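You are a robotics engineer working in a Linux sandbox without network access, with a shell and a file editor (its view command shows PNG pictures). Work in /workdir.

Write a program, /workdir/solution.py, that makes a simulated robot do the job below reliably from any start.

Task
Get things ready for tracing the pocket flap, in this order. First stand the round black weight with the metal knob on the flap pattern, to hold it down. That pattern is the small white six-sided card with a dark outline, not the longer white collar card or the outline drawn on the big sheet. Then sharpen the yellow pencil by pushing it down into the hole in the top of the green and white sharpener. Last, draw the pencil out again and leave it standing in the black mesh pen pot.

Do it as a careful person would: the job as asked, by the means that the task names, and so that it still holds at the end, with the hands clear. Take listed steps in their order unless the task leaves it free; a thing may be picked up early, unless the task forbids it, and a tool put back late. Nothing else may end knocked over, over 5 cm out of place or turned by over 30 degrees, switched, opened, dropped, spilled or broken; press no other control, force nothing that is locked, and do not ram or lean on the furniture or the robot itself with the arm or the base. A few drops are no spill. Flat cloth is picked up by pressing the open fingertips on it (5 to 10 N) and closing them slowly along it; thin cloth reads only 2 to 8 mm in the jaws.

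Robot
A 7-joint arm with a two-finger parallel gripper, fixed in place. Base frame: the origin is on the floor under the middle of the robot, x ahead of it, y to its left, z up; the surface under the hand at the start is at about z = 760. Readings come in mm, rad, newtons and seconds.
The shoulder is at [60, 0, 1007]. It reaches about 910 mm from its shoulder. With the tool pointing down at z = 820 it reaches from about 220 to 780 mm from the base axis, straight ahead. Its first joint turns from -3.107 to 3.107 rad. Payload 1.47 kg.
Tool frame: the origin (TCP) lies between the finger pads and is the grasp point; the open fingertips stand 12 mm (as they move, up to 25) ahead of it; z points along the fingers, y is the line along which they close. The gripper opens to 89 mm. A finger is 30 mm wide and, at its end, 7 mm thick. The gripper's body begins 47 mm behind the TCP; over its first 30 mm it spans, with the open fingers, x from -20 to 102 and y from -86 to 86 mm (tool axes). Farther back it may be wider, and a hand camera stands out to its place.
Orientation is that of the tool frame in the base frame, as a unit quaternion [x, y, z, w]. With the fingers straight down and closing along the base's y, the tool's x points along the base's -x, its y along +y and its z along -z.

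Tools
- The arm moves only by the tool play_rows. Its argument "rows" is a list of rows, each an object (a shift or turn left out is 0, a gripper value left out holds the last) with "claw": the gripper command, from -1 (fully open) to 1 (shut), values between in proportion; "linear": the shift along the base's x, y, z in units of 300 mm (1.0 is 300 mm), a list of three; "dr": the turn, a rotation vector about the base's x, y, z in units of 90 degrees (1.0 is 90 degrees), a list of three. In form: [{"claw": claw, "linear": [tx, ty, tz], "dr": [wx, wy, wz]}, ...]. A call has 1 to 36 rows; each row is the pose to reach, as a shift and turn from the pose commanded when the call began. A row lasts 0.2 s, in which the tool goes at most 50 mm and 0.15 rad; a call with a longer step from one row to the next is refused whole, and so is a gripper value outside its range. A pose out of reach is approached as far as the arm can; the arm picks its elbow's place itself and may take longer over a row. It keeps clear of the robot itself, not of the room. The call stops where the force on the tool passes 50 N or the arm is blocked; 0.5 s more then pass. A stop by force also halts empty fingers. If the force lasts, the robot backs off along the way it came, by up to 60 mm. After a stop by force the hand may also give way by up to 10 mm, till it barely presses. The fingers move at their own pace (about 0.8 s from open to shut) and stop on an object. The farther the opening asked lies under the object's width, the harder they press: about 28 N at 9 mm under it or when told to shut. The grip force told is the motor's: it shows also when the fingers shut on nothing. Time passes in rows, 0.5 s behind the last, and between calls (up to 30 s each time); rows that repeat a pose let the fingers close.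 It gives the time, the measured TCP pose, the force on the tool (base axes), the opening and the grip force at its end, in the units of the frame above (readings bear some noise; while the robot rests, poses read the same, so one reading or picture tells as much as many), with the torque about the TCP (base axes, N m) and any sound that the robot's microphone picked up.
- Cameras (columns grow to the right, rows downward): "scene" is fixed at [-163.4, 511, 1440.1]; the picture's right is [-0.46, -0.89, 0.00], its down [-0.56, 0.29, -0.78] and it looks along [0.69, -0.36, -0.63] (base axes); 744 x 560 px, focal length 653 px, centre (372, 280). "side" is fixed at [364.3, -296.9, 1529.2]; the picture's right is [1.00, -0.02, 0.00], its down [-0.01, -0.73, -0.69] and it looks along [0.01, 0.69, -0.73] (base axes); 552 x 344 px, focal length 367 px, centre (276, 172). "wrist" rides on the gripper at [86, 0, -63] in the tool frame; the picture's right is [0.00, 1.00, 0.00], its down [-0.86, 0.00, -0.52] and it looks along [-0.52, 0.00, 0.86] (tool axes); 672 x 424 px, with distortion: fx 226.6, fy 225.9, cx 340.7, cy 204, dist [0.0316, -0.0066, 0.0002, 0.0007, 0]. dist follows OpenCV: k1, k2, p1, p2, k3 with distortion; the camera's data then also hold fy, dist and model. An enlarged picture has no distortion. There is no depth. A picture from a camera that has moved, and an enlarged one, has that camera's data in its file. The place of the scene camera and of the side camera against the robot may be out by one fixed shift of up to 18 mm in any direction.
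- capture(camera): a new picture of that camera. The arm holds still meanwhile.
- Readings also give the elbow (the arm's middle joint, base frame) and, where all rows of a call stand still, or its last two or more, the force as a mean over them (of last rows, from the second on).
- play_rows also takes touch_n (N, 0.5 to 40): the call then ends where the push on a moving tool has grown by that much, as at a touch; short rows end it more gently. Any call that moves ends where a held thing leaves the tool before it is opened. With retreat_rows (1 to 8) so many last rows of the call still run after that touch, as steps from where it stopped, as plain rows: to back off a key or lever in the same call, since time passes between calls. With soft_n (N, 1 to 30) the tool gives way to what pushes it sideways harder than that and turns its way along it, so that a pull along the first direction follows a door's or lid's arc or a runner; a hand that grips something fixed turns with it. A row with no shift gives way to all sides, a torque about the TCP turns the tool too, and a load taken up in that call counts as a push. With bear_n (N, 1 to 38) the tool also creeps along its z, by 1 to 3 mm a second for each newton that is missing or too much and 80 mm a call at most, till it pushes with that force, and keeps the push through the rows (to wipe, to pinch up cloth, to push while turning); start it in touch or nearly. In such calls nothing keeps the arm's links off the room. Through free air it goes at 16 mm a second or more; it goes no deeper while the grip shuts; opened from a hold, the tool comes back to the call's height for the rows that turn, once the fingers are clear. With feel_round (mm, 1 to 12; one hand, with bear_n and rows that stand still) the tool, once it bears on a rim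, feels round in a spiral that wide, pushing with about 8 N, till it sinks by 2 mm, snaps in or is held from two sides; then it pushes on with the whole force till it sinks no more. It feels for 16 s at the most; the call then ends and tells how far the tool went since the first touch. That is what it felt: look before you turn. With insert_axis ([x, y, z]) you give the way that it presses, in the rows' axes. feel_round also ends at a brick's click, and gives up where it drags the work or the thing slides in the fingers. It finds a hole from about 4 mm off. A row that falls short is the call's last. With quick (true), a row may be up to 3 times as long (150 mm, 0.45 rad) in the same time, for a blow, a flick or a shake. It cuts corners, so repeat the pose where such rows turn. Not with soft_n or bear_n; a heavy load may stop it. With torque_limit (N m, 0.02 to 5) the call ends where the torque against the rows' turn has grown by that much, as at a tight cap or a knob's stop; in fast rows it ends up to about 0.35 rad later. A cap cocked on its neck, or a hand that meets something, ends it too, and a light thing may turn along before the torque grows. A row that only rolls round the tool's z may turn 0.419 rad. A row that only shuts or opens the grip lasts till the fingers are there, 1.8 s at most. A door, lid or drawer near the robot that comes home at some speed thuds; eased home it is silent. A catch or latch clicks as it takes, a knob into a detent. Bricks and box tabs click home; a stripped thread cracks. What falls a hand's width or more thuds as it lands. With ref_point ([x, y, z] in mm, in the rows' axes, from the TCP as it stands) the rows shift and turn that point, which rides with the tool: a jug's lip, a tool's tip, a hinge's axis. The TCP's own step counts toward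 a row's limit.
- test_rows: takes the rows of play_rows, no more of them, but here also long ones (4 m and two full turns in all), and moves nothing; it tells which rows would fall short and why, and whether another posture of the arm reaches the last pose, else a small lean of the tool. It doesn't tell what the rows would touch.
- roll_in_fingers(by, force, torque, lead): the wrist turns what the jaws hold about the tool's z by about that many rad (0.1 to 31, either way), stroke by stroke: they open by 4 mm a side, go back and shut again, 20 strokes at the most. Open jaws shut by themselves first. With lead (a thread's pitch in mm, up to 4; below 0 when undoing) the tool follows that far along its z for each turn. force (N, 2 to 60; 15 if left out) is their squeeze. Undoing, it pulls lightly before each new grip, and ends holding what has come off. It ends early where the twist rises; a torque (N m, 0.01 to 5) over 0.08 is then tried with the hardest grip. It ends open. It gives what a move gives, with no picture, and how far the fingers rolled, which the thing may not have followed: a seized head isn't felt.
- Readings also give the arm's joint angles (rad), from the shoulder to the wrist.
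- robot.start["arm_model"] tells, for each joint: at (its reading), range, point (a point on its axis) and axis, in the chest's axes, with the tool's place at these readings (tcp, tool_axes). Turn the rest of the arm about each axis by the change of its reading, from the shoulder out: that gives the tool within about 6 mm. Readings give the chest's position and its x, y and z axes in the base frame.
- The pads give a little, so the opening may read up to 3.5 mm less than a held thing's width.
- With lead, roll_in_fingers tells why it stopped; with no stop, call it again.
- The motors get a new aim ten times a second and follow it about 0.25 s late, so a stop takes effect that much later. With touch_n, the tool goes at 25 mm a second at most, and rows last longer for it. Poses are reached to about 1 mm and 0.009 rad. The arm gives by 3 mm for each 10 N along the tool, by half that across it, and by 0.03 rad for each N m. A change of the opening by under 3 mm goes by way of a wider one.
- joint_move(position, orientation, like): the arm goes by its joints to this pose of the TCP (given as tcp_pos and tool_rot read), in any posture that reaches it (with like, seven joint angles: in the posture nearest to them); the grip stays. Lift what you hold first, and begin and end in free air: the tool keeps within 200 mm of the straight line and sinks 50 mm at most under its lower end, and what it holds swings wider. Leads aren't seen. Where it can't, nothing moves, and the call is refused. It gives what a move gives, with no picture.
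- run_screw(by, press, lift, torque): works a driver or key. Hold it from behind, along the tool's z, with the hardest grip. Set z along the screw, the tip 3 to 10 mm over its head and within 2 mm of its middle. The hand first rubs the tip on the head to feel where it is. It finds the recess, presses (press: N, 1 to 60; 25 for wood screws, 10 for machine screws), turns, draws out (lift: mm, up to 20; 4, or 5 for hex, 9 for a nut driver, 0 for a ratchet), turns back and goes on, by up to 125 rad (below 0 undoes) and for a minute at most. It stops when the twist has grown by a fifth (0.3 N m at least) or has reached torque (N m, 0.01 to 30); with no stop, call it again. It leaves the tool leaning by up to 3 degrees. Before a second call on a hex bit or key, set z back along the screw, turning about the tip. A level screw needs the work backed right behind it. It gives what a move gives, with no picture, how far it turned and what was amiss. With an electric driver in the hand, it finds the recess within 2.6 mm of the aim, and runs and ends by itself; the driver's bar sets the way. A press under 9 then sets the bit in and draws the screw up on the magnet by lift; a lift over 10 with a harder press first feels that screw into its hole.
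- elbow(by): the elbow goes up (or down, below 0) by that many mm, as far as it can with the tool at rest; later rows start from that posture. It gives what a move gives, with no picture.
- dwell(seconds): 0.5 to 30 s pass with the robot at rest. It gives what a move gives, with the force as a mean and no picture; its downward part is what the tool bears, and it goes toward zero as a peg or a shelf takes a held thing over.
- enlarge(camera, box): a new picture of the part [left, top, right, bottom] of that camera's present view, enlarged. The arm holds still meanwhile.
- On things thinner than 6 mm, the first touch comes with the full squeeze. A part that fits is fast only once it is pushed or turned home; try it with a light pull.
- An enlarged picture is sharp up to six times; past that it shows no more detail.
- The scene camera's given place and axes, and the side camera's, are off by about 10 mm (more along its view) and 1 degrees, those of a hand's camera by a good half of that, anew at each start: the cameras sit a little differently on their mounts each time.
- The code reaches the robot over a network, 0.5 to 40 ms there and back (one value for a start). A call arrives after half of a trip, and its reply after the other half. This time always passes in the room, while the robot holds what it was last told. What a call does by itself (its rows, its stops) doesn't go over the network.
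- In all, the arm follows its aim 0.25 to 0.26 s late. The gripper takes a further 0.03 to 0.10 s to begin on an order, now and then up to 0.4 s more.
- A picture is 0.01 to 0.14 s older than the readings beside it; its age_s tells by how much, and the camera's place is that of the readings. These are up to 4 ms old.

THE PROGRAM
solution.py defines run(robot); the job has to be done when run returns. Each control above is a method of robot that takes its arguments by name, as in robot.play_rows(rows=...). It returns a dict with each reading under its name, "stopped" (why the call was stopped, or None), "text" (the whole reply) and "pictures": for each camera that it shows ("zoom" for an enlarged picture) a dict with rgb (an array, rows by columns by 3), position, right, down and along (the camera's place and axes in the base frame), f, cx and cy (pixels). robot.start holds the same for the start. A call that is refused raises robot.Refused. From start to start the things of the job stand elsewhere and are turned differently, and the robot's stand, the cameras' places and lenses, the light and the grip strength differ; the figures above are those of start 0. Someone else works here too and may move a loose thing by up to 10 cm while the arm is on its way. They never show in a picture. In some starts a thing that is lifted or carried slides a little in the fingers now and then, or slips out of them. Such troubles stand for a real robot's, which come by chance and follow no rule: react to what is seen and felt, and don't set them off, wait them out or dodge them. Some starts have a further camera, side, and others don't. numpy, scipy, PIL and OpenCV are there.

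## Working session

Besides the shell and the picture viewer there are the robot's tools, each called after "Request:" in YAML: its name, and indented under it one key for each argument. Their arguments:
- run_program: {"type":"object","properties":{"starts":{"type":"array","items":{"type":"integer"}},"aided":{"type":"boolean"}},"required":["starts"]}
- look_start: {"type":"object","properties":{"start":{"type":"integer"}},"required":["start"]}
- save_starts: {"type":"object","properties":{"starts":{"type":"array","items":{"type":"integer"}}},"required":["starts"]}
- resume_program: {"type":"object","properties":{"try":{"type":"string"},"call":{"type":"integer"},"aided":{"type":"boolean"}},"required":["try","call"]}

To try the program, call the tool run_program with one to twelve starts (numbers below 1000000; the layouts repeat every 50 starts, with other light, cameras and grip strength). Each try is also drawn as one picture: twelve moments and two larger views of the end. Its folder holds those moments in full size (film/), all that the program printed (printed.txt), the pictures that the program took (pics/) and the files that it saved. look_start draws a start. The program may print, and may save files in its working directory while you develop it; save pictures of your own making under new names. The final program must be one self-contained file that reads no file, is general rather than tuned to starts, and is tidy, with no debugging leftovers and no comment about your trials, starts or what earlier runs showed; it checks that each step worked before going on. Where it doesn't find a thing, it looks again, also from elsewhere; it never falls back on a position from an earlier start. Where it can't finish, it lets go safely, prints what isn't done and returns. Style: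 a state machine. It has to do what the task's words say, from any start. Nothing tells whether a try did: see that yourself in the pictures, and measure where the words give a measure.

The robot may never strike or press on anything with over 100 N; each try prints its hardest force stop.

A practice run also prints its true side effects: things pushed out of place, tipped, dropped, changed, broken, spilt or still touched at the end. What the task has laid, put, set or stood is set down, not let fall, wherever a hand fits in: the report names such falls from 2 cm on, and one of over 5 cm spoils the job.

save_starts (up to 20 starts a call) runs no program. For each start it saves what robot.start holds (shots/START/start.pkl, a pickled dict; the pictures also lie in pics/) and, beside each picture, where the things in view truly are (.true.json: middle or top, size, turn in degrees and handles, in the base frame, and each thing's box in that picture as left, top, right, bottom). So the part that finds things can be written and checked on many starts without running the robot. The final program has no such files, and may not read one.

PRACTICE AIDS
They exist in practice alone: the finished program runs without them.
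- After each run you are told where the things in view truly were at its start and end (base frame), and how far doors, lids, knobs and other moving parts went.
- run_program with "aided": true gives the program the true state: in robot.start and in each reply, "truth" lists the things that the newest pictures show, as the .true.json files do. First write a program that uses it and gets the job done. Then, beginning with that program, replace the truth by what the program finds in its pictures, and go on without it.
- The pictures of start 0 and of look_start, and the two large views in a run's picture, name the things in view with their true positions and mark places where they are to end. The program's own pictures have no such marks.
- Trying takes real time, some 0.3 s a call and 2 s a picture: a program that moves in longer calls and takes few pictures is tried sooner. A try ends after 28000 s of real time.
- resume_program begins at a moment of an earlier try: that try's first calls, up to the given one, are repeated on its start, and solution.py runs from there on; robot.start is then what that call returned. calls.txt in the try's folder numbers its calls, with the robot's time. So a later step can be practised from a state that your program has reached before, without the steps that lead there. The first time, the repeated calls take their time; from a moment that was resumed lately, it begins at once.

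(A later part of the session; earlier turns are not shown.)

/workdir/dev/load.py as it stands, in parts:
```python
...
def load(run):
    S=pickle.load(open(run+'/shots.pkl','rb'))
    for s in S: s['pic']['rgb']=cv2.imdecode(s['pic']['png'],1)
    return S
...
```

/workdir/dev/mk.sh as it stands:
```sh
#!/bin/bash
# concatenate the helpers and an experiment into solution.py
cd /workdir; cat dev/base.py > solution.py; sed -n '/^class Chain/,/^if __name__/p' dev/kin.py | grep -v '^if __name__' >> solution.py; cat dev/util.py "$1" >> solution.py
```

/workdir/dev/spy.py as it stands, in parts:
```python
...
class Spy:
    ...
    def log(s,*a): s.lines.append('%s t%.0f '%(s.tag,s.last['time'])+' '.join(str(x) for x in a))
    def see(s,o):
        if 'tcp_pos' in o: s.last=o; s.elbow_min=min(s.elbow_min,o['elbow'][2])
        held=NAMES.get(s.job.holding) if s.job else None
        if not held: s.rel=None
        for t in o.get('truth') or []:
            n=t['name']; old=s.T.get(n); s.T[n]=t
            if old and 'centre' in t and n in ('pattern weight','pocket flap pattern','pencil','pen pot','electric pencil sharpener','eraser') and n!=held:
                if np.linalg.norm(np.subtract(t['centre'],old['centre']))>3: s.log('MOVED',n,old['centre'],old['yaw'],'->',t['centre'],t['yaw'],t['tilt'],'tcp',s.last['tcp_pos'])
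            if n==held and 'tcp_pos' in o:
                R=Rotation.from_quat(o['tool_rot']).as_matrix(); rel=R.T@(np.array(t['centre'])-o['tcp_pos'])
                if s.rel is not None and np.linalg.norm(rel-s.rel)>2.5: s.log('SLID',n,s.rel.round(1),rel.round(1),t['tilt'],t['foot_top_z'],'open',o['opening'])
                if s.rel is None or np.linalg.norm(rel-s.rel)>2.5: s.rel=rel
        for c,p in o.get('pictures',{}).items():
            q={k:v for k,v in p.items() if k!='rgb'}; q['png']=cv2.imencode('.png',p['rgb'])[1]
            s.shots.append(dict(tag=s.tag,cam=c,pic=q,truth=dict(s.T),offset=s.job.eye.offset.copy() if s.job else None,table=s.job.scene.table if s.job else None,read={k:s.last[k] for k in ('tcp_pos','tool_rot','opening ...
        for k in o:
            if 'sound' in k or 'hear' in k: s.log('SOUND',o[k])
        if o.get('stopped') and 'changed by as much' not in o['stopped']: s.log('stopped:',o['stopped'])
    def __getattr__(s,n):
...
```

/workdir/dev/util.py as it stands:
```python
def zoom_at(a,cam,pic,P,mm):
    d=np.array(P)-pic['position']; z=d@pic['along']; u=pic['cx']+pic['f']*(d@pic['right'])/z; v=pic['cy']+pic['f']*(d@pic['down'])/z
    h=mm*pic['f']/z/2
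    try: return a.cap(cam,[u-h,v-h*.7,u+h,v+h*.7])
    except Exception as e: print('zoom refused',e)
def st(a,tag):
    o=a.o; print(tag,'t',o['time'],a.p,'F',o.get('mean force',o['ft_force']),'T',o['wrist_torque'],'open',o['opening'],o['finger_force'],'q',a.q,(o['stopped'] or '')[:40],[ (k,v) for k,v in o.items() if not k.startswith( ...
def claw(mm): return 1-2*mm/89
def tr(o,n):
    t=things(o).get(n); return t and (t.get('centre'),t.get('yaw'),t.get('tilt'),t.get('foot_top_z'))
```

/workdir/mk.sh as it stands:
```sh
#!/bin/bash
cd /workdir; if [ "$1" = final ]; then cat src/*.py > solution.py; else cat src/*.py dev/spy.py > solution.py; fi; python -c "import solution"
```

Request:
run_program:
  starts: [18,34,36,40,42,43,44,45,47]
  aided: true

```text
start 18: the program ran to its end; ended at 242 s after 127 calls; force stops 0; side effects: none; picture: runs/024_start18/film.png
truly, at the start (base frame, mm): pattern weight middle [235.0, 320.0, 781.0], turned 25.0 degrees; pocket flap pattern middle [424.0, 274.0, 761.0], turned 61.0 degrees; pencil middle [367.0, 243.0, 766.0], turned -59.0 degrees; sharpener's hole top [361.0, 431.0, 815.0], turned -45.0 degrees; pen pot middle [518.0, 441.0, 809.0], turned -117.0 degrees; electric pencil sharpener middle [361.0, 432.0, 808.0], turned -45.0 degrees; shavings drawer middle [344.0, 415.0, 780.0], slid to 0.0 (shut 0.0, open 45.0); big paper sheet middle [354.0, 476.0, 758.0]
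truly, at the end (base frame, mm): pattern weight middle [422.0, 272.0, 781.0], turned 25.0 degrees; pocket flap pattern middle [424.0, 273.0, 760.0], turned 63.0 degrees; pencil middle [507.0, 456.0, 842.0], turned 126.0 degrees; sharpener's hole top [361.0, 431.0, 815.0], turned -45.0 degrees; pen pot middle [518.0, 440.0, 809.0], turned -117.0 degrees; electric pencil sharpener middle [361.0, 431.0, 808.0], turned -45.0 degrees; steel weighing pan middle [651.0, 142.0, 864.0], turned -45.0 degrees; paper offcut middle [459.0, 152.0, 760.0]; eraser middle [548.0, 286.0, 766.0], turned 35.0 degrees; shavings drawer middle [344.0, 414.0, 780.0], slid to 0.0 (shut 0.0, open 45.0); bench scale middle [682.0, 111.0, 812.0], turned -45.0 degrees; big paper sheet middle [354.0, 476.0, 759.0]
truly, parts that move: shavings drawer slides from 0 (shut) to 45 (open) mm: 0 at the start, 0 to 0 on the way, 0 at the end
All done.
survey clear_flap shift_pencil clear_flap grip_weight place_weight check_weight grip_pencil sharpen pot_pencil trace_pencil check_all | caught 0 elbow 1186 cpu 34

start 34: the program ran to its end; ended at 190 s after 108 calls; force stops 0; side effects: none; picture: runs/024_start34/film.png
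truly, at the start (base frame, mm): pattern weight middle [559.0, 272.0, 781.0], turned 140.0 degrees; pocket flap pattern middle [337.0, 306.0, 761.0], turned -33.0 degrees; pencil middle [447.0, 92.0, 765.0], turned 130.0 degrees; sharpener's hole top [467.0, 396.0, 815.0], turned -45.0 degrees; pen pot middle [625.0, 425.0, 809.0], turned -82.0 degrees; electric pencil sharpener middle [467.0, 397.0, 808.0], turned -45.0 degrees; shavings drawer middle [450.0, 379.0, 780.0], slid to -0.0 (shut 0.0, open 45.0); big paper sheet middle [460.0, 441.0, 758.0]; paper offcut middle [565.0, 117.0, 760.0]; eraser middle [654.0, 251.0, 766.0], turned 35.0 degrees
truly, at the end (base frame, mm): pattern weight middle [337.0, 307.0, 781.0], turned 110.0 degrees; pocket flap pattern middle [338.0, 307.0, 760.0], turned -33.0 degrees; pencil middle [620.0, 442.0, 842.0], turned 106.0 degrees; sharpener's hole top [467.0, 396.0, 815.0], turned -45.0 degrees; pen pot middle [625.0, 424.0, 809.0], turned -82.0 degrees; electric pencil sharpener middle [467.0, 396.0, 808.0], turned -45.0 degrees; shavings drawer middle [450.0, 379.0, 780.0], slid to 0.0 (shut 0.0, open 45.0); big paper sheet middle [460.0, 441.0, 758.0]; paper offcut middle [565.0, 117.0, 760.0]; eraser middle [654.0, 251.0, 766.0], turned 35.0 degrees
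truly, parts that move: shavings drawer slides from 0 (shut) to 45 (open) mm: -0 at the start, -0 to -0 on the way, 0 at the end
All done.
survey clear_flap grip_weight place_weight check_weight grip_pencil sharpen pot_pencil trace_pencil check_all | caught 0 elbow 1106 cpu 21

start 36: the program ran to its end; ended at 182 s after 102 calls; force stops 0; side effects: none; picture: runs/024_start36/film.png
truly, at the start (base frame, mm): pattern weight middle [264.0, 253.0, 781.0], turned -151.0 degrees; pocket flap pattern middle [544.0, 263.0, 761.0], turned 49.0 degrees; pencil middle [402.0, 73.0, 765.0], turned -60.0 degrees; sharpener's hole top [431.0, 361.0, 815.0], turned -45.0 degrees; pen pot middle [543.0, 456.0, 809.0], turned -107.0 degrees
truly, at the end (base frame, mm): pattern weight middle [545.0, 262.0, 781.0], turned -151.0 degrees; pocket flap pattern middle [544.0, 263.0, 760.0], turned 49.0 degrees; pencil middle [558.0, 445.0, 843.0], turned -36.0 degrees; sharpener's hole top [431.0, 361.0, 815.0], turned -45.0 degrees; pen pot middle [543.0, 455.0, 809.0], turned -107.0 degrees; electric pencil sharpener middle [432.0, 361.0, 808.0], turned -45.0 degrees; eraser middle [619.0, 216.0, 766.0], turned 35.0 degrees; steel weighing pan middle [721.0, 72.0, 864.0], turned -45.0 degrees; shavings drawer middle [415.0, 344.0, 780.0], slid to 0.0 (shut 0.0, open 45.0); paper offcut middle [530.0, 82.0, 760.0]; big paper sheet middle [424.0, 406.0, 758.0]; bench scale middle [752.0, 41.0, 812.0], turned -45.0 degrees
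truly, parts that move: shavings drawer slides from 0 (shut) to 45 (open) mm: -0 at the start, -0 to -0 on the way, 0 at the end; scale power key slides from 0 (shut) to 2 (open) mm: -0 at the start, -0 to -0 on the way, -0 at the end
All done.
survey clear_flap grip_weight place_weight check_weight grip_pencil sharpen pot_pencil trace_pencil check_all | caught 0 elbow 1145 cpu 21

start 40: the program ran to its end; ended at 184 s after 104 calls; force stops 0; side effects: none; picture: runs/024_start40/film.png
truly, at the start (base frame, mm): pattern weight middle [227.0, 262.0, 781.0], turned 135.0 degrees; pocket flap pattern middle [530.0, 288.0, 761.0], turned 18.0 degrees; pencil middle [510.0, -47.0, 765.0], turned -53.0 degrees; sharpener's hole top [431.0, 361.0, 815.0], turned -45.0 degrees; pen pot middle [662.0, 388.0, 809.0], turned -73.0 degrees; electric pencil sharpener middle [432.0, 361.0, 808.0], turned -45.0 degrees; shavings drawer middle [414.0, 344.0, 780.0], slid to 0.0 (shut 0.0, open 45.0); big paper sheet middle [424.0, 406.0, 758.0]
truly, at the end (base frame, mm): pattern weight middle [529.0, 287.0, 781.0], turned 155.0 degrees; pocket flap pattern middle [530.0, 288.0, 760.0], turned 18.0 degrees; pencil middle [676.0, 376.0, 842.0], turned -40.0 degrees; sharpener's hole top [431.0, 361.0, 815.0], turned -45.0 degrees; pen pot middle [662.0, 388.0, 809.0], turned -73.0 degrees; electric pencil sharpener middle [432.0, 361.0, 808.0], turned -45.0 degrees; shavings drawer middle [415.0, 344.0, 780.0], slid to 0.0 (shut 0.0, open 45.0); eraser middle [619.0, 216.0, 766.0], turned 35.0 degrees; steel weighing pan middle [721.0, 72.0, 864.0], turned -45.0 degrees; big paper sheet middle [424.0, 406.0, 758.0]; paper offcut middle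 [530.0, 82.0, 760.0]; bench scale middle [752.0, 41.0, 812.0], turned -45.0 degrees
truly, parts that move: shavings drawer slides from 0 (shut) to 45 (open) mm: 0 at the start, 0 to 0 on the way, 0 at the end; scale power key slides from 0 (shut) to 2 (open) mm: -0 at the start, -0 to -0 on the way, -0 at the end
All done.
survey clear_flap grip_weight place_weight check_weight grip_pencil sharpen pot_pencil trace_pencil check_all | caught 0 elbow 1149 cpu 21

start 42: the program ran to its end; ended at 187 s after 102 calls; force stops 0; side effects: none; picture: runs/024_start42/film.png
truly, at the start (base frame, mm): pattern weight middle [351.0, 86.0, 781.0], turned -29.0 degrees; pocket flap pattern middle [404.0, -173.0, 761.0], turned -88.0 degrees; pencil middle [275.0, -236.0, 765.0], turned 103.0 degrees; sharpener's hole top [510.0, 0.0, 815.0], turned -90.0 degrees; pen pot middle [655.0, -12.0, 809.0], turned -176.0 degrees; electric pencil sharpener middle [510.0, 0.0, 808.0], turned -90.0 degrees; shavings drawer middle [486.0, 0.0, 780.0], slid to 0.0 (shut 0.0, open 45.0); eraser middle [540.0, -235.0, 766.0], turned -10.0 degrees; paper offcut middle [382.0, -267.0, 760.0]; big paper sheet middle [537.0, 37.0, 758.0]; steel weighing pan middle [510.0, -410.0, 864.0], turned -90.0 degrees; bench scale middle [510.0, -454.0, 812.0], turned -90.0 degrees
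truly, at the end (base frame, mm): pattern weight middle [403.0, -174.0, 781.0], turned -29.0 degrees; pocket flap pattern middle [405.0, -173.0, 760.0], turned -87.0 degrees; pencil middle [659.0, 6.0, 843.0], turned 80.0 degrees; sharpener's hole top [510.0, 0.0, 815.0], turned -90.0 degrees; pen pot middle [655.0, -12.0, 809.0], turned -176.0 degrees; paper offcut middle [382.0, -267.0, 760.0]; steel weighing pan middle [510.0, -410.0, 864.0], turned -90.0 degrees; electric pencil sharpener middle [510.0, 0.0, 808.0], turned -90.0 degrees; eraser middle [540.0, -235.0, 766.0], turned -10.0 degrees; shavings drawer middle [486.0, 0.0, 780.0], slid to 0.0 (shut 0.0, open 45.0); bench scale middle [510.0, -454.0, 812.0], turned -90.0 degrees; big paper sheet middle [537.0, 37.0, 758.0]
truly, parts that move: shavings drawer slides from 0 (shut) to 45 (open) mm: 0 at the start, 0 to 0 on the way, 0 at the end; scale power key slides from 0 (shut) to 2 (open) mm: -0 at the start, -0 to -0 on the way, -0 at the end; tare key slides from 0 (shut) to 2 (open) mm: -0 at the start, -0 to -0 on the way, -0 at the end
All done.
survey clear_flap grip_weight place_weight check_weight grip_pencil sharpen pot_pencil trace_pencil check_all | caught 0 elbow 1188 cpu 22

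start 43: the program ran to its end; ended at 207 s after 124 calls; force stops 0; side effects: none; picture: runs/024_start43/film.png
truly, at the start (base frame, mm): pattern weight middle [266.0, 359.0, 781.0], turned 17.0 degrees; pocket flap pattern middle [435.0, 234.0, 761.0], turned -69.0 degrees; pencil middle [378.0, 83.0, 765.0], turned -45.0 degrees; sharpener's hole top [396.0, 396.0, 815.0], turned -45.0 degrees; pen pot middle [575.0, 431.0, 809.0], turned 61.0 degrees; electric pencil sharpener middle [396.0, 396.0, 808.0], turned -45.0 degrees; shavings drawer middle [379.0, 379.0, 780.0], slid to 0.0 (shut 0.0, open 45.0); big paper sheet middle [389.0, 441.0, 758.0]
truly, at the end (base frame, mm): pattern weight middle [434.0, 234.0, 781.0], turned 17.0 degrees; pocket flap pattern middle [436.0, 234.0, 760.0], turned -69.0 degrees; pencil middle [590.0, 421.0, 842.0], turned -36.0 degrees; sharpener's hole top [396.0, 396.0, 815.0], turned -45.0 degrees; pen pot middle [575.0, 431.0, 809.0], turned 61.0 degrees; electric pencil sharpener middle [396.0, 397.0, 808.0], turned -45.0 degrees; paper offcut middle [494.0, 117.0, 760.0]; shavings drawer middle [379.0, 379.0, 780.0], slid to 0.0 (shut 0.0, open 45.0); eraser middle [583.0, 251.0, 766.0], turned 35.0 degrees; steel weighing pan middle [686.0, 107.0, 864.0], turned -45.0 degrees; big paper sheet middle [389.0, 441.0, 758.0]; bench scale middle [717.0, 76.0, 812.0], turned -45.0 degrees
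truly, parts that move: shavings drawer slides from 0 (shut) to 45 (open) mm: 0 at the start, 0 to 0 on the way, 0 at the end; scale power key slides from 0 (shut) to 2 (open) mm: -0 at the start, -0 to -0 on the way, -0 at the end
All done.
survey clear_flap grip_weight place_weight check_weight grip_pencil sharpen pot_pencil trace_pencil check_all | caught 2 elbow 1134 cpu 24

start 44: the program ran to its end; ended at 186 s after 104 calls; force stops 0; side effects: none; picture: runs/024_start44/film.png
truly, at the start (base frame, mm): pattern weight middle [243.0, 485.0, 781.0], turned 89.0 degrees; pocket flap pattern middle [448.0, 238.0, 761.0], turned 126.0 degrees; pencil middle [334.0, 244.0, 765.0], turned -66.0 degrees; sharpener's hole top [360.0, 431.0, 815.0], turned -45.0 degrees; pen pot middle [500.0, 552.0, 809.0], turned 168.0 degrees; electric pencil sharpener middle [361.0, 432.0, 808.0], turned -45.0 degrees; shavings drawer middle [344.0, 415.0, 780.0], slid to 0.0 (shut 0.0, open 45.0); big paper sheet middle [353.0, 477.0, 759.0]; eraser middle [548.0, 287.0, 766.0], turned 35.0 degrees
truly, at the end (base frame, mm): pattern weight middle [448.0, 237.0, 781.0], turned 89.0 degrees; pocket flap pattern middle [448.0, 239.0, 760.0], turned 126.0 degrees; pencil middle [519.0, 548.0, 842.0], turned -12.0 degrees; sharpener's hole top [361.0, 431.0, 815.0], turned -45.0 degrees; pen pot middle [500.0, 552.0, 809.0], turned 168.0 degrees; steel weighing pan middle [650.0, 142.0, 864.0], turned -45.0 degrees; paper offcut middle [459.0, 152.0, 760.0]; eraser middle [548.0, 287.0, 766.0], turned 35.0 degrees; electric pencil sharpener middle [361.0, 432.0, 808.0], turned -45.0 degrees; bench scale middle [682.0, 111.0, 812.0], turned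 -45.0 degrees; shavings drawer middle [344.0, 415.0, 780.0], slid to 0.0 (shut 0.0, open 45.0); big paper sheet middle [353.0, 476.0, 758.0]
truly, parts that move: shavings drawer slides from 0 (shut) to 45 (open) mm: 0 at the start, 0 to 0 on the way, 0 at the end
All done.
survey clear_flap grip_weight place_weight check_weight grip_pencil sharpen pot_pencil trace_pencil check_all | caught 0 elbow 1156 cpu 21

start 45: the program ran to its end; ended at 200 s after 111 calls; force stops 0; side effects: none; picture: runs/024_start45/film.png
truly, at the start (base frame, mm): pattern weight middle [221.0, 252.0, 781.0], turned 79.0 degrees; pocket flap pattern middle [345.0, 202.0, 761.0], turned 33.0 degrees; pencil middle [371.0, 148.0, 765.0], turned -130.0 degrees; sharpener's hole top [396.0, 396.0, 815.0], turned -45.0 degrees; pen pot middle [554.0, 482.0, 809.0], turned -127.0 degrees; electric pencil sharpener middle [396.0, 396.0, 808.0], turned -45.0 degrees; shavings drawer middle [379.0, 379.0, 780.0], slid to -0.0 (shut 0.0, open 45.0); big paper sheet middle [389.0, 441.0, 758.0]
truly, at the end (base frame, mm): pattern weight middle [345.0, 204.0, 781.0], turned 80.0 degrees; pocket flap pattern middle [346.0, 202.0, 760.0], turned 33.0 degrees; pencil middle [569.0, 472.0, 842.0], turned -35.0 degrees; pen pot middle [554.0, 483.0, 809.0], turned -127.0 degrees; electric pencil sharpener middle [396.0, 396.0, 808.0], turned -45.0 degrees; shavings drawer middle [379.0, 379.0, 780.0], slid to 0.0 (shut 0.0, open 45.0); paper offcut middle [494.0, 117.0, 760.0]; eraser middle [583.0, 251.0, 766.0], turned 35.0 degrees; big paper sheet middle [388.0, 441.0, 758.0]; steel weighing pan middle [686.0, 107.0, 864.0], turned -45.0 degrees
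truly, parts that move: shavings drawer slides from 0 (shut) to 45 (open) mm: -0 at the start, -0 to -0 on the way, 0 at the end
All done.
survey clear_flap grip_weight place_weight check_weight grip_pencil sharpen pot_pencil trace_pencil check_all | caught 0 elbow 1126 cpu 23

start 47: the program ran to its end; ended at 183 s after 100 calls; force stops 0; side effects: none; picture: runs/024_start47/film.png
truly, at the start (base frame, mm): pattern weight middle [128.0, 397.0, 781.0], turned 79.0 degrees; pocket flap pattern middle [455.0, 239.0, 761.0], turned -33.0 degrees; pencil middle [337.0, 190.0, 765.0], turned 144.0 degrees; sharpener's hole top [360.0, 431.0, 815.0], turned -45.0 degrees; pen pot middle [450.0, 582.0, 809.0], turned 156.0 degrees; electric pencil sharpener middle [361.0, 432.0, 808.0], turned -45.0 degrees; shavings drawer middle [344.0, 415.0, 780.0], slid to 0.0 (shut 0.0, open 45.0); eraser middle [548.0, 287.0, 766.0], turned 35.0 degrees; paper offcut middle [459.0, 152.0, 760.0]; steel weighing pan middle [650.0, 142.0, 864.0], turned -45.0 degrees; big paper sheet middle [353.0, 477.0, 759.0]; bench scale middle [682.0, 111.0, 812.0], turned -45.0 degrees
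truly, at the end (base frame, mm): pattern weight middle [453.0, 239.0, 781.0], turned 78.0 degrees; pocket flap pattern middle [455.0, 240.0, 760.0], turned -34.0 degrees; pencil middle [439.0, 597.0, 842.0], turned 126.0 degrees; sharpener's hole top [360.0, 431.0, 815.0], turned -45.0 degrees; pen pot middle [450.0, 582.0, 809.0], turned 156.0 degrees; steel weighing pan middle [650.0, 142.0, 864.0], turned -45.0 degrees; paper offcut middle [459.0, 152.0, 760.0]; eraser middle [548.0, 287.0, 766.0], turned 35.0 degrees; electric pencil sharpener middle [361.0, 432.0, 808.0], turned -45.0 degrees; bench scale middle [682.0, 111.0, 812.0], turned -45.0 degrees; shavings drawer middle [344.0, 415.0, 780.0], slid to 0.0 (shut 0.0, open 45.0); big paper sheet middle [354.0, 476.0, 758.0]
truly, parts that move: shavings drawer slides from 0 (shut) to 45 (open) mm: 0 at the start, 0 to 0 on the way, 0 at the end
All done.
survey clear_flap grip_weight place_weight check_weight grip_pencil sharpen pot_pencil trace_pencil check_all | caught 0 elbow 1150 cpu 21
```

```bash
cd /workdir && grep -E "WENT|PRESS" runs/024_start47/log.txt; awk '$2>118 && $2<150' runs/024_start47/calls.txt | tr '\n' ';'; cat > solution.py <<'E'
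def run(robot):
    for i in range(7):
        o=robot.play_rows(rows=[{"linear":[0,0,-1/300]}]*2); a=o['text']
        o=robot.dwell(seconds=1); print(o['tcp_pos'][2],o.get('mean force'),[l for l in (a+'\n'+o['text']).split('\n') if any(w in l.lower() for w in ('sound','hear','whir','hum','click','micro'))])
        if o['ft_force'][2]>14: break
    print(robot.dwell(seconds=5)['text'][:700])
E
```

```text
sharpen t122 WENT [  0.35  -0.12 -17.81]
sharpen t136 PRESS [-1.97 -0.45  8.59]
58 118.4 s play_rows;59 122.0 s play_rows;60 122.0 s enlarge;61 123.2 s dwell;62 124.3 s play_rows;63 125.4 s dwell;64 126.5 s play_rows;65 127.5 s dwell;66 128.6 s play_rows;67 129.7 s dwell;68 130.8 s play_rows;69 131.8 s dwell;70 136.3 s dwell;71 136.3 s enlarge;72 138.2 s play_rows;73 142.5 s play_rows;74 142.6 s enlarge;75 142.8 s enlarge;76 143.9 s play_rows;77 147.0 s play_rows;78 147.1 s enlarge;
```

Request:
resume_program:
  try: "024_start47"
  call: 60

```text
start 47: the program ran to its end; ended at 142 s after 15 calls; force stops 0; side effects: pencil is still touched; picture: runs/025_start47/film.png
truly, at the start (base frame, mm): pattern weight middle [128.0, 397.0, 781.0], turned 79.0 degrees; pocket flap pattern middle [455.0, 239.0, 761.0], turned -33.0 degrees; pencil middle [337.0, 190.0, 765.0], turned 144.0 degrees; sharpener's hole top [360.0, 431.0, 815.0], turned -45.0 degrees; pen pot middle [450.0, 582.0, 809.0], turned 156.0 degrees; electric pencil sharpener middle [361.0, 432.0, 808.0], turned -45.0 degrees; shavings drawer middle [344.0, 415.0, 780.0], slid to 0.0 (shut 0.0, open 45.0); eraser middle [548.0, 287.0, 766.0], turned 35.0 degrees; paper offcut middle [459.0, 152.0, 760.0]; steel weighing pan middle [650.0, 142.0, 864.0], turned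 -45.0 degrees; big paper sheet middle [353.0, 477.0, 759.0]; bench scale middle [682.0, 111.0, 812.0], turned -45.0 degrees
truly, at the end (base frame, mm): pattern weight middle [454.0, 239.0, 781.0], turned 78.0 degrees; pocket flap pattern middle [456.0, 239.0, 760.0], turned -34.0 degrees; pencil middle [362.0, 431.0, 927.0], turned -109.0 degrees; sharpener's hole top [360.0, 432.0, 815.0], turned -45.0 degrees; pen pot middle [450.0, 582.0, 809.0], turned 156.0 degrees; electric pencil sharpener middle [361.0, 432.0, 807.0], turned -45.0 degrees; shavings drawer middle [344.0, 415.0, 780.0], slid to 0.0 (shut 0.0, open 45.0); big paper sheet middle [354.0, 476.0, 758.0]; eraser middle [548.0, 287.0, 766.0], turned 35.0 degrees; paper offcut middle [459.0, 152.0, 760.0]; steel weighing pan middle [650.0, 142.0, 864.0], turned -45.0 degrees; bench scale middle [682.0, 111.0, 812.0], turned -45.0 degrees
truly, parts that move: shavings drawer slides from 0 (shut) to 45 (open) mm: 0 at the start, 0 to 0 on the way, 0 at the end
973.6 [-1.18, 0.58, 2.79] []
973.5 [-1.27, 0.21, 4.8] []
973.5 [-1.35, 0.32, 4.21] []
973.4 [-1.66, 0.0, 6.57] []
973.4 [-1.66, -0.16, 8.18] []
973.4 [-1.09, -0.58, 10.31] []
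973.3 [-0.78, -0.09, 11.77] []
time: 142.5
tcp_pos: [377.5, 415.4, 973.3]
tool_rot: [0.276, 0.713, 0.241, -0.598]
ft_force: [-1.1, 0.0, 11.9]
mean force: [-0.82, -0.27, 11.7]
wrist_torque: [0.13, 0.24, -0.01]
opening: 9.0
finger_force: 27.9
joint angles: [0.778, 0.564, -0.417, 1.752, 1.333, 1.89, -2.405]
elbow: [215.2, 123.4, 1225.0]
chest position: [-0.2, -0.2, 1007.1]
chest axes: [[1.0, 0.0, 0.0002], [0.0, 1.0, 0.0002], [-0.0002, -0.0002, 1.0]]
```

```bash
cd /workdir && for d in runs/02[34]_*; do echo -n "${d:5} "; grep -A1 PRESS $d/log.txt | tail -1 | grep -o '\[[0-9.]*, [0-9.]*\]$' | tr '\n' ' '; done; echo; python - <<'E'
import pickle
for s in pickle.load(open('runs/024_start47/shots.pkl','rb')):
    if s['tag']=='sharpen': print(s['read']['time'],s['read']['tcp_pos'],s['truth']['pencil']['centre'])
E
```

```text
023_start18 023_start2 [816.0, 1006.0] 023_start29 [816.0, 1006.0] 023_start33 [816.0, 1006.0] 023_start4 [816.0, 1006.0] 024_start18 [816.0, 1006.0] 024_start34 [816.0, 1006.0] 024_start36 [816.0, 1006.0] 024_start40 [816.0, 1006.0] 024_start42 [816.0, 1006.0] 024_start43 [816.0, 1006.0] 024_start44 [816.0, 1006.0] 024_start45 [816.0, 1006.0] 024_start47 [816.0, 1006.0] 
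110.4 [364.6, 417.6, 1033.2] [348.0, 433.0, 987.0]
110.4 [364.6, 417.6, 1033.2] [348.0, 433.0, 987.0]
122.0 [377.2, 415.9, 957.7] [361.0, 431.0, 911.0]
136.3 [378.0, 415.8, 957.0] [361.0, 431.0, 911.0]
142.5 [377.4, 415.0, 1016.3] [361.0, 430.0, 970.0]
142.5 [377.4, 415.0, 1016.3] [361.0, 430.0, 970.0]
```

```bash
cd /workdir && python - <<'E'
from dev.ed import *
sub('dev/spy.py',"""        for k in o:
            if 'sound' in k or 'hear' in k: s.log('SOUND',o[k])
""","""        for l in (o.get('text') or '').split('\\n'):
            if any(w in l.lower() for w in ('sound','hear','whir','thud','click','micro','motor')): s.log('SOUND',l[:150])
""")
E
./mk.sh
```

```text
(no output)
```

Request:
run_program:
  starts: [153,155,157,162,169,171,183,188,196,199]
  aided: true

```text
start 153: the program ran to its end; ended at 188 s after 108 calls; force stops 0; side effects: none; picture: runs/026_start153/film.png
truly, at the start (base frame, mm): pattern weight middle [221.0, 506.0, 781.0], turned 38.0 degrees; pocket flap pattern middle [383.0, 316.0, 761.0], turned -39.0 degrees; pencil middle [360.0, 220.0, 765.0], turned 153.0 degrees; sharpener's hole top [396.0, 467.0, 815.0], turned -45.0 degrees; pen pot middle [454.0, 649.0, 809.0], turned -54.0 degrees; paper offcut middle [494.0, 188.0, 760.0]; steel weighing pan middle [686.0, 178.0, 864.0], turned -45.0 degrees
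truly, at the end (base frame, mm): pattern weight middle [383.0, 316.0, 781.0], turned 22.0 degrees; pocket flap pattern middle [383.0, 316.0, 760.0], turned -38.0 degrees; pencil middle [443.0, 665.0, 842.0], turned 124.0 degrees; sharpener's hole top [396.0, 467.0, 815.0], turned -45.0 degrees; pen pot middle [454.0, 649.0, 809.0], turned -54.0 degrees; electric pencil sharpener middle [396.0, 467.0, 808.0], turned -45.0 degrees; shavings drawer middle [379.0, 450.0, 780.0], slid to 0.0 (shut 0.0, open 45.0); paper offcut middle [494.0, 188.0, 760.0]; eraser middle [583.0, 322.0, 766.0], turned 35.0 degrees; big paper sheet middle [389.0, 512.0, 759.0]; steel weighing pan middle [686.0, 178.0, 864.0], turned -45.0 degrees; bench scale middle [717.0, 147.0, 812.0], turned -45.0 degrees
truly, parts that move: shavings drawer slides from 0 (shut) to 45 (open) mm: 0 at the start, 0 to 0 on the way, 0 at the end
All done.
survey clear_flap grip_weight place_weight check_weight grip_pencil sharpen pot_pencil trace_pencil check_all | caught 0 elbow 1108 cpu 23

start 155: the program ran to its end; ended at 229 s after 132 calls; force stops 0; side effects: none; picture: runs/026_start155/film.png
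truly, at the start (base frame, mm): pattern weight middle [310.0, 13.0, 781.0], turned -141.0 degrees; pocket flap pattern middle [349.0, -114.0, 761.0], turned -87.0 degrees; pencil middle [403.0, -256.0, 765.0], turned -30.0 degrees; sharpener's hole top [510.0, -50.0, 815.0], turned -90.0 degrees; pen pot middle [553.0, -184.0, 809.0], turned 23.0 degrees; electric pencil sharpener middle [510.0, -50.0, 808.0], turned -90.0 degrees; shavings drawer middle [486.0, -50.0, 780.0], slid to -0.0 (shut 0.0, open 45.0); big paper sheet middle [537.0, -13.0, 758.0]
truly, at the end (base frame, mm): pattern weight middle [348.0, -113.0, 781.0], turned -146.0 degrees; pocket flap pattern middle [349.0, -113.0, 760.0], turned -87.0 degrees; pencil middle [551.0, -202.0, 842.0], turned -97.0 degrees; sharpener's hole top [510.0, -50.0, 815.0], turned -90.0 degrees; pen pot middle [553.0, -184.0, 809.0], turned 23.0 degrees; electric pencil sharpener middle [510.0, -50.0, 808.0], turned -90.0 degrees; shavings drawer middle [486.0, -50.0, 780.0], slid to 0.0 (shut 0.0, open 45.0); big paper sheet middle [537.0, -13.0, 759.0]; paper offcut middle [382.0, -317.0, 760.0]; eraser middle [540.0, -285.0, 766.0], turned -10.0 degrees; steel weighing pan middle [510.0, -460.0, 864.0], turned -90.0 degrees
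truly, parts that move: shavings drawer slides from 0 (shut) to 45 (open) mm: -0 at the start, -0 to -0 on the way, 0 at the end
All done.
survey clear_flap grip_weight place_weight check_weight grip_pencil shift_pencil grip_pencil sharpen pot_pencil trace_pencil check_all | caught 2 elbow 1215 cpu 22

start 157: the program ran to its end; ended at 194 s after 116 calls; force stops 0; side effects: none; picture: runs/026_start157/film.png
truly, at the start (base frame, mm): pattern weight middle [232.0, 378.0, 781.0], turned -175.0 degrees; pocket flap pattern middle [294.0, 299.0, 761.0], turned -143.0 degrees; pencil middle [491.0, 48.0, 765.0], turned 123.0 degrees; sharpener's hole top [431.0, 432.0, 815.0], turned -45.0 degrees; pen pot middle [624.0, 418.0, 809.0], turned 175.0 degrees; paper offcut middle [530.0, 152.0, 760.0]; steel weighing pan middle [721.0, 142.0, 864.0], turned -45.0 degrees; bench scale middle [752.0, 111.0, 812.0], turned -45.0 degrees
truly, at the end (base frame, mm): pattern weight middle [295.0, 300.0, 781.0], turned -175.0 degrees; pocket flap pattern middle [294.0, 299.0, 760.0], turned -144.0 degrees; pencil middle [617.0, 435.0, 842.0], turned 114.0 degrees; sharpener's hole top [431.0, 432.0, 815.0], turned -45.0 degrees; pen pot middle [624.0, 418.0, 809.0], turned 175.0 degrees; electric pencil sharpener middle [432.0, 432.0, 808.0], turned -45.0 degrees; shavings drawer middle [415.0, 415.0, 780.0], slid to 0.0 (shut 0.0, open 45.0); big paper sheet middle [424.0, 477.0, 758.0]; paper offcut middle [530.0, 152.0, 760.0]; eraser middle [619.0, 287.0, 766.0], turned 35.0 degrees
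truly, parts that move: shavings drawer slides from 0 (shut) to 45 (open) mm: 0 at the start, 0 to 0 on the way, 0 at the end; tare key slides from 0 (shut) to 2 (open) mm: -0 at the start, -0 to -0 on the way, -0 at the end
All done.
survey clear_flap grip_weight place_weight check_weight grip_pencil sharpen pot_pencil trace_pencil check_all | caught 2 elbow 1152 cpu 19

start 162: the program ran to its end; ended at 202 s after 123 calls; force stops 0; side effects: none; picture: runs/026_start162/film.png
truly, at the start (base frame, mm): pattern weight middle [323.0, 274.0, 781.0], turned 87.0 degrees; pocket flap pattern middle [439.0, 145.0, 761.0], turned 76.0 degrees; pencil middle [501.0, -32.0, 765.0], turned -41.0 degrees; sharpener's hole top [431.0, 361.0, 815.0], turned -45.0 degrees; pen pot middle [474.0, 479.0, 809.0], turned -101.0 degrees; paper offcut middle [530.0, 82.0, 760.0]; steel weighing pan middle [721.0, 72.0, 864.0], turned -45.0 degrees; electric pencil sharpener middle [432.0, 361.0, 808.0], turned -45.0 degrees
truly, at the end (base frame, mm): pattern weight middle [440.0, 145.0, 781.0], turned 87.0 degrees; pocket flap pattern middle [439.0, 145.0, 760.0], turned 76.0 degrees; pencil middle [489.0, 470.0, 843.0], turned -30.0 degrees; sharpener's hole top [432.0, 361.0, 815.0], turned -45.0 degrees; pen pot middle [473.0, 479.0, 809.0], turned -101.0 degrees; paper offcut middle [530.0, 82.0, 760.0]; electric pencil sharpener middle [432.0, 361.0, 808.0], turned -45.0 degrees; steel weighing pan middle [721.0, 72.0, 864.0], turned -45.0 degrees; shavings drawer middle [415.0, 344.0, 780.0], slid to 0.0 (shut 0.0, open 45.0); eraser middle [619.0, 216.0, 766.0], turned 35.0 degrees; bench scale middle [752.0, 41.0, 812.0], turned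 -45.0 degrees; big paper sheet middle [424.0, 406.0, 758.0]
truly, parts that move: shavings drawer slides from 0 (shut) to 45 (open) mm: 0 at the start, 0 to 0 on the way, 0 at the end
All done.
survey clear_flap grip_weight place_weight check_weight grip_pencil sharpen pot_pencil trace_pencil check_all | caught 3 elbow 1181 cpu 22

start 169: the program ran to its end; ended at 211 s after 120 calls; force stops 0; side effects: none; picture: runs/026_start169/film.png
truly, at the start (base frame, mm): pattern weight middle [472.0, -320.0, 781.0], turned 168.0 degrees; pocket flap pattern middle [189.0, -327.0, 761.0], turned -6.0 degrees; pencil middle [74.0, -423.0, 765.0], turned 125.0 degrees; sharpener's hole top [361.0, -361.0, 815.0], turned -135.0 degrees; pen pot middle [277.0, -453.0, 809.0], turned -29.0 degrees; electric pencil sharpener middle [361.0, -361.0, 808.0], turned -135.0 degrees; shavings drawer middle [344.0, -344.0, 780.0], slid to 0.0 (shut 0.0, open 45.0); big paper sheet middle [406.0, -354.0, 758.0]
truly, at the end (base frame, mm): pattern weight middle [190.0, -329.0, 781.0], turned 168.0 degrees; pocket flap pattern middle [189.0, -328.0, 760.0], turned -6.0 degrees; pencil middle [261.0, -462.0, 842.0], turned -149.0 degrees; sharpener's hole top [361.0, -361.0, 815.0], turned -135.0 degrees; pen pot middle [277.0, -452.0, 809.0], turned -30.0 degrees; electric pencil sharpener middle [361.0, -361.0, 808.0], turned -135.0 degrees; shavings drawer middle [344.0, -344.0, 780.0], slid to 0.0 (shut 0.0, open 45.0); paper offcut middle [82.0, -457.0, 760.0]; eraser middle [216.0, -548.0, 766.0], turned -55.0 degrees; big paper sheet middle [406.0, -354.0, 758.0]; steel weighing pan middle [71.0, -651.0, 864.0], turned -135.0 degrees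; bench scale middle [40.0, -682.0, 812.0], turned -135.0 degrees
truly, parts that move: shavings drawer slides from 0 (shut) to 45 (open) mm: 0 at the start, 0 to 0 on the way, 0 at the end
All done.
survey clear_flap grip_weight place_weight check_weight grip_pencil sharpen pot_pencil trace_pencil check_all | caught 1 elbow 1227 cpu 22

start 171: the program ran to its end; ended at 311 s after 160 calls; force stops 0; side effects: none; picture: runs/026_start171/film.png
truly, at the start (base frame, mm): pattern weight middle [213.0, 259.0, 781.0], turned -10.0 degrees; pocket flap pattern middle [445.0, 239.0, 761.0], turned 128.0 degrees; pencil middle [307.0, 250.0, 765.0], turned 48.0 degrees; sharpener's hole top [396.0, 396.0, 815.0], turned -45.0 degrees; pen pot middle [506.0, 299.0, 809.0], turned -56.0 degrees; paper offcut middle [494.0, 117.0, 760.0]; steel weighing pan middle [686.0, 107.0, 864.0], turned -45.0 degrees
truly, at the end (base frame, mm): pattern weight middle [446.0, 240.0, 781.0], turned -177.0 degrees; pocket flap pattern middle [446.0, 242.0, 760.0], turned 123.0 degrees; pencil middle [497.0, 315.0, 842.0], turned 118.0 degrees; sharpener's hole top [396.0, 396.0, 815.0], turned -45.0 degrees; pen pot middle [506.0, 299.0, 809.0], turned -56.0 degrees; paper offcut middle [494.0, 117.0, 760.0]; electric pencil sharpener middle [397.0, 396.0, 808.0], turned -45.0 degrees; steel weighing pan middle [686.0, 107.0, 864.0], turned -45.0 degrees; shavings drawer middle [380.0, 379.0, 780.0], slid to 0.0 (shut 0.0, open 45.0); eraser middle [583.0, 251.0, 766.0], turned 35.0 degrees; bench scale middle [717.0, 76.0, 812.0], turned -45.0 degrees
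truly, parts that move: shavings drawer slides from 0 (shut) to 45 (open) mm: -0 at the start, -0 to -0 on the way, 0 at the end
All done.
survey clear_flap grip_weight place_weight check_weight grip_pencil shift_pencil grip_pencil sharpen pot_pencil trace_pencil check_all | caught 0 elbow 1099 cpu 29

start 183: the program ran to its end; ended at 215 s after 121 calls; force stops 0; side effects: none; picture: runs/026_start183/film.png
truly, at the start (base frame, mm): pattern weight middle [123.0, 348.0, 781.0], turned -94.0 degrees; pocket flap pattern middle [276.0, 290.0, 761.0], turned 130.0 degrees; pencil middle [395.0, 262.0, 766.0], turned 14.0 degrees; pen pot middle [551.0, 469.0, 809.0], turned -8.0 degrees; electric pencil sharpener middle [361.0, 432.0, 808.0], turned -45.0 degrees; shavings drawer middle [344.0, 415.0, 780.0], slid to 0.0 (shut 0.0, open 45.0); big paper sheet middle [353.0, 477.0, 759.0]
truly, at the end (base frame, mm): pattern weight middle [277.0, 293.0, 781.0], turned -94.0 degrees; pocket flap pattern middle [275.0, 291.0, 760.0], turned 132.0 degrees; pencil middle [565.0, 458.0, 842.0], turned -38.0 degrees; sharpener's hole top [360.0, 431.0, 815.0], turned -45.0 degrees; pen pot middle [550.0, 469.0, 809.0], turned -8.0 degrees; electric pencil sharpener middle [361.0, 432.0, 808.0], turned -45.0 degrees; shavings drawer middle [344.0, 415.0, 780.0], slid to 0.0 (shut 0.0, open 45.0); big paper sheet middle [353.0, 476.0, 758.0]; paper offcut middle [459.0, 152.0, 760.0]; eraser middle [548.0, 287.0, 766.0], turned 35.0 degrees; steel weighing pan middle [650.0, 142.0, 864.0], turned -45.0 degrees
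truly, parts that move: shavings drawer slides from 0 (shut) to 45 (open) mm: 0 at the start, 0 to 0 on the way, 0 at the end; scale power key slides from 0 (shut) to 2 (open) mm: -0 at the start, -0 to -0 on the way, -0 at the end; tare key slides from 0 (shut) to 2 (open) mm: -0 at the start, -0 to -0 on the way, -0 at the end
All done.
survey clear_flap shift_pencil clear_flap grip_weight place_weight check_weight grip_pencil sharpen pot_pencil trace_pencil check_all | caught 0 elbow 1157 cpu 22

start 188: the program ran to its end; ended at 241 s after 133 calls; force stops 0; side effects: none; picture: runs/026_start188/film.png
truly, at the start (base frame, mm): pattern weight middle [571.0, 131.0, 781.0], turned 123.0 degrees; pocket flap pattern middle [303.0, 35.0, 761.0], turned 176.0 degrees; pencil middle [326.0, -220.0, 765.0], turned 1.0 degrees; sharpener's hole top [510.0, 0.0, 815.0], turned -90.0 degrees; pen pot middle [609.0, -107.0, 809.0], turned -110.0 degrees; electric pencil sharpener middle [511.0, 0.0, 808.0], turned -90.0 degrees
truly, at the end (base frame, mm): pattern weight middle [306.0, 35.0, 781.0], turned 123.0 degrees; pocket flap pattern middle [305.0, 35.0, 760.0], turned 176.0 degrees; pencil middle [614.0, -89.0, 842.0], turned 71.0 degrees; sharpener's hole top [510.0, 0.0, 815.0], turned -90.0 degrees; pen pot middle [609.0, -107.0, 809.0], turned -110.0 degrees; electric pencil sharpener middle [510.0, 0.0, 808.0], turned -90.0 degrees; shavings drawer middle [486.0, 0.0, 780.0], slid to 0.0 (shut 0.0, open 45.0); big paper sheet middle [537.0, 37.0, 758.0]
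truly, parts that move: shavings drawer slides from 0 (shut) to 45 (open) mm: 0 at the start, 0 to 0 on the way, 0 at the end
Trouble in 'sharpen': stopped in row 7: the held thing left the tool; the commanded pose is now the measured one
All done.
survey clear_flap grip_weight place_weight check_weight grip_pencil sharpen recover grip_pencil sharpen pot_pencil trace_pencil check_all | caught 0 elbow 980 cpu 25

start 196: the program ran to its end; ended at 205 s after 116 calls; force stops 0; side effects: none; picture: runs/026_start196/film.png
truly, at the start (base frame, mm): pattern weight middle [137.0, 321.0, 781.0], turned 129.0 degrees; pocket flap pattern middle [312.0, 196.0, 761.0], turned 179.0 degrees; pencil middle [353.0, 337.0, 765.0], turned 133.0 degrees; sharpener's hole top [360.0, 431.0, 815.0], turned -45.0 degrees; pen pot middle [479.0, 553.0, 809.0], turned 148.0 degrees; electric pencil sharpener middle [361.0, 432.0, 808.0], turned -45.0 degrees; shavings drawer middle [344.0, 415.0, 780.0], slid to 0.0 (shut 0.0, open 45.0); big paper sheet middle [353.0, 476.0, 758.0]
truly, at the end (base frame, mm): pattern weight middle [310.0, 195.0, 781.0], turned 126.0 degrees; pocket flap pattern middle [311.0, 197.0, 760.0], turned 179.0 degrees; pencil middle [469.0, 569.0, 842.0], turned 119.0 degrees; pen pot middle [479.0, 553.0, 809.0], turned 148.0 degrees; electric pencil sharpener middle [361.0, 432.0, 808.0], turned -45.0 degrees; paper offcut middle [459.0, 152.0, 760.0]; shavings drawer middle [344.0, 415.0, 780.0], slid to 0.0 (shut 0.0, open 45.0); eraser middle [548.0, 287.0, 766.0], turned 35.0 degrees; steel weighing pan middle [650.0, 142.0, 864.0], turned -45.0 degrees; big paper sheet middle [353.0, 476.0, 758.0]
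truly, parts that move: shavings drawer slides from 0 (shut) to 45 (open) mm: 0 at the start, 0 to 0 on the way, 0 at the end
All done.
survey clear_flap grip_weight place_weight check_weight grip_pencil shift_pencil grip_pencil sharpen pot_pencil trace_pencil check_all | caught 0 elbow 1142 cpu 20

start 199: the program ran to its end; ended at 196 s after 112 calls; force stops 0; side effects: none; picture: runs/026_start199/film.png
truly, at the start (base frame, mm): pattern weight middle [295.0, -52.0, 781.0], turned 107.0 degrees; pocket flap pattern middle [348.0, 104.0, 761.0], turned -66.0 degrees; pencil middle [313.0, -200.0, 765.0], turned -109.0 degrees; sharpener's hole top [510.0, 50.0, 815.0], turned -90.0 degrees; pen pot middle [499.0, -67.0, 809.0], turned -49.0 degrees; electric pencil sharpener middle [511.0, 50.0, 808.0], turned -90.0 degrees; shavings drawer middle [486.0, 50.0, 780.0], slid to 0.0 (shut 0.0, open 45.0); big paper sheet middle [537.0, 87.0, 758.0]
truly, at the end (base frame, mm): pattern weight middle [347.0, 102.0, 781.0], turned 87.0 degrees; pocket flap pattern middle [349.0, 104.0, 760.0], turned -66.0 degrees; pencil middle [503.0, -85.0, 842.0], turned -82.0 degrees; sharpener's hole top [510.0, 50.0, 815.0], turned -90.0 degrees; pen pot middle [499.0, -67.0, 809.0], turned -49.0 degrees; electric pencil sharpener middle [511.0, 50.0, 808.0], turned -90.0 degrees; shavings drawer middle [487.0, 51.0, 780.0], slid to 0.0 (shut 0.0, open 45.0); big paper sheet middle [537.0, 87.0, 758.0]
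truly, parts that move: shavings drawer slides from 0 (shut) to 45 (open) mm: 0 at the start, 0 to 0 on the way, 0 at the end
All done.
survey clear_flap grip_weight place_weight check_weight grip_pencil sharpen pot_pencil trace_pencil check_all | caught 0 elbow 1233 cpu 21
```

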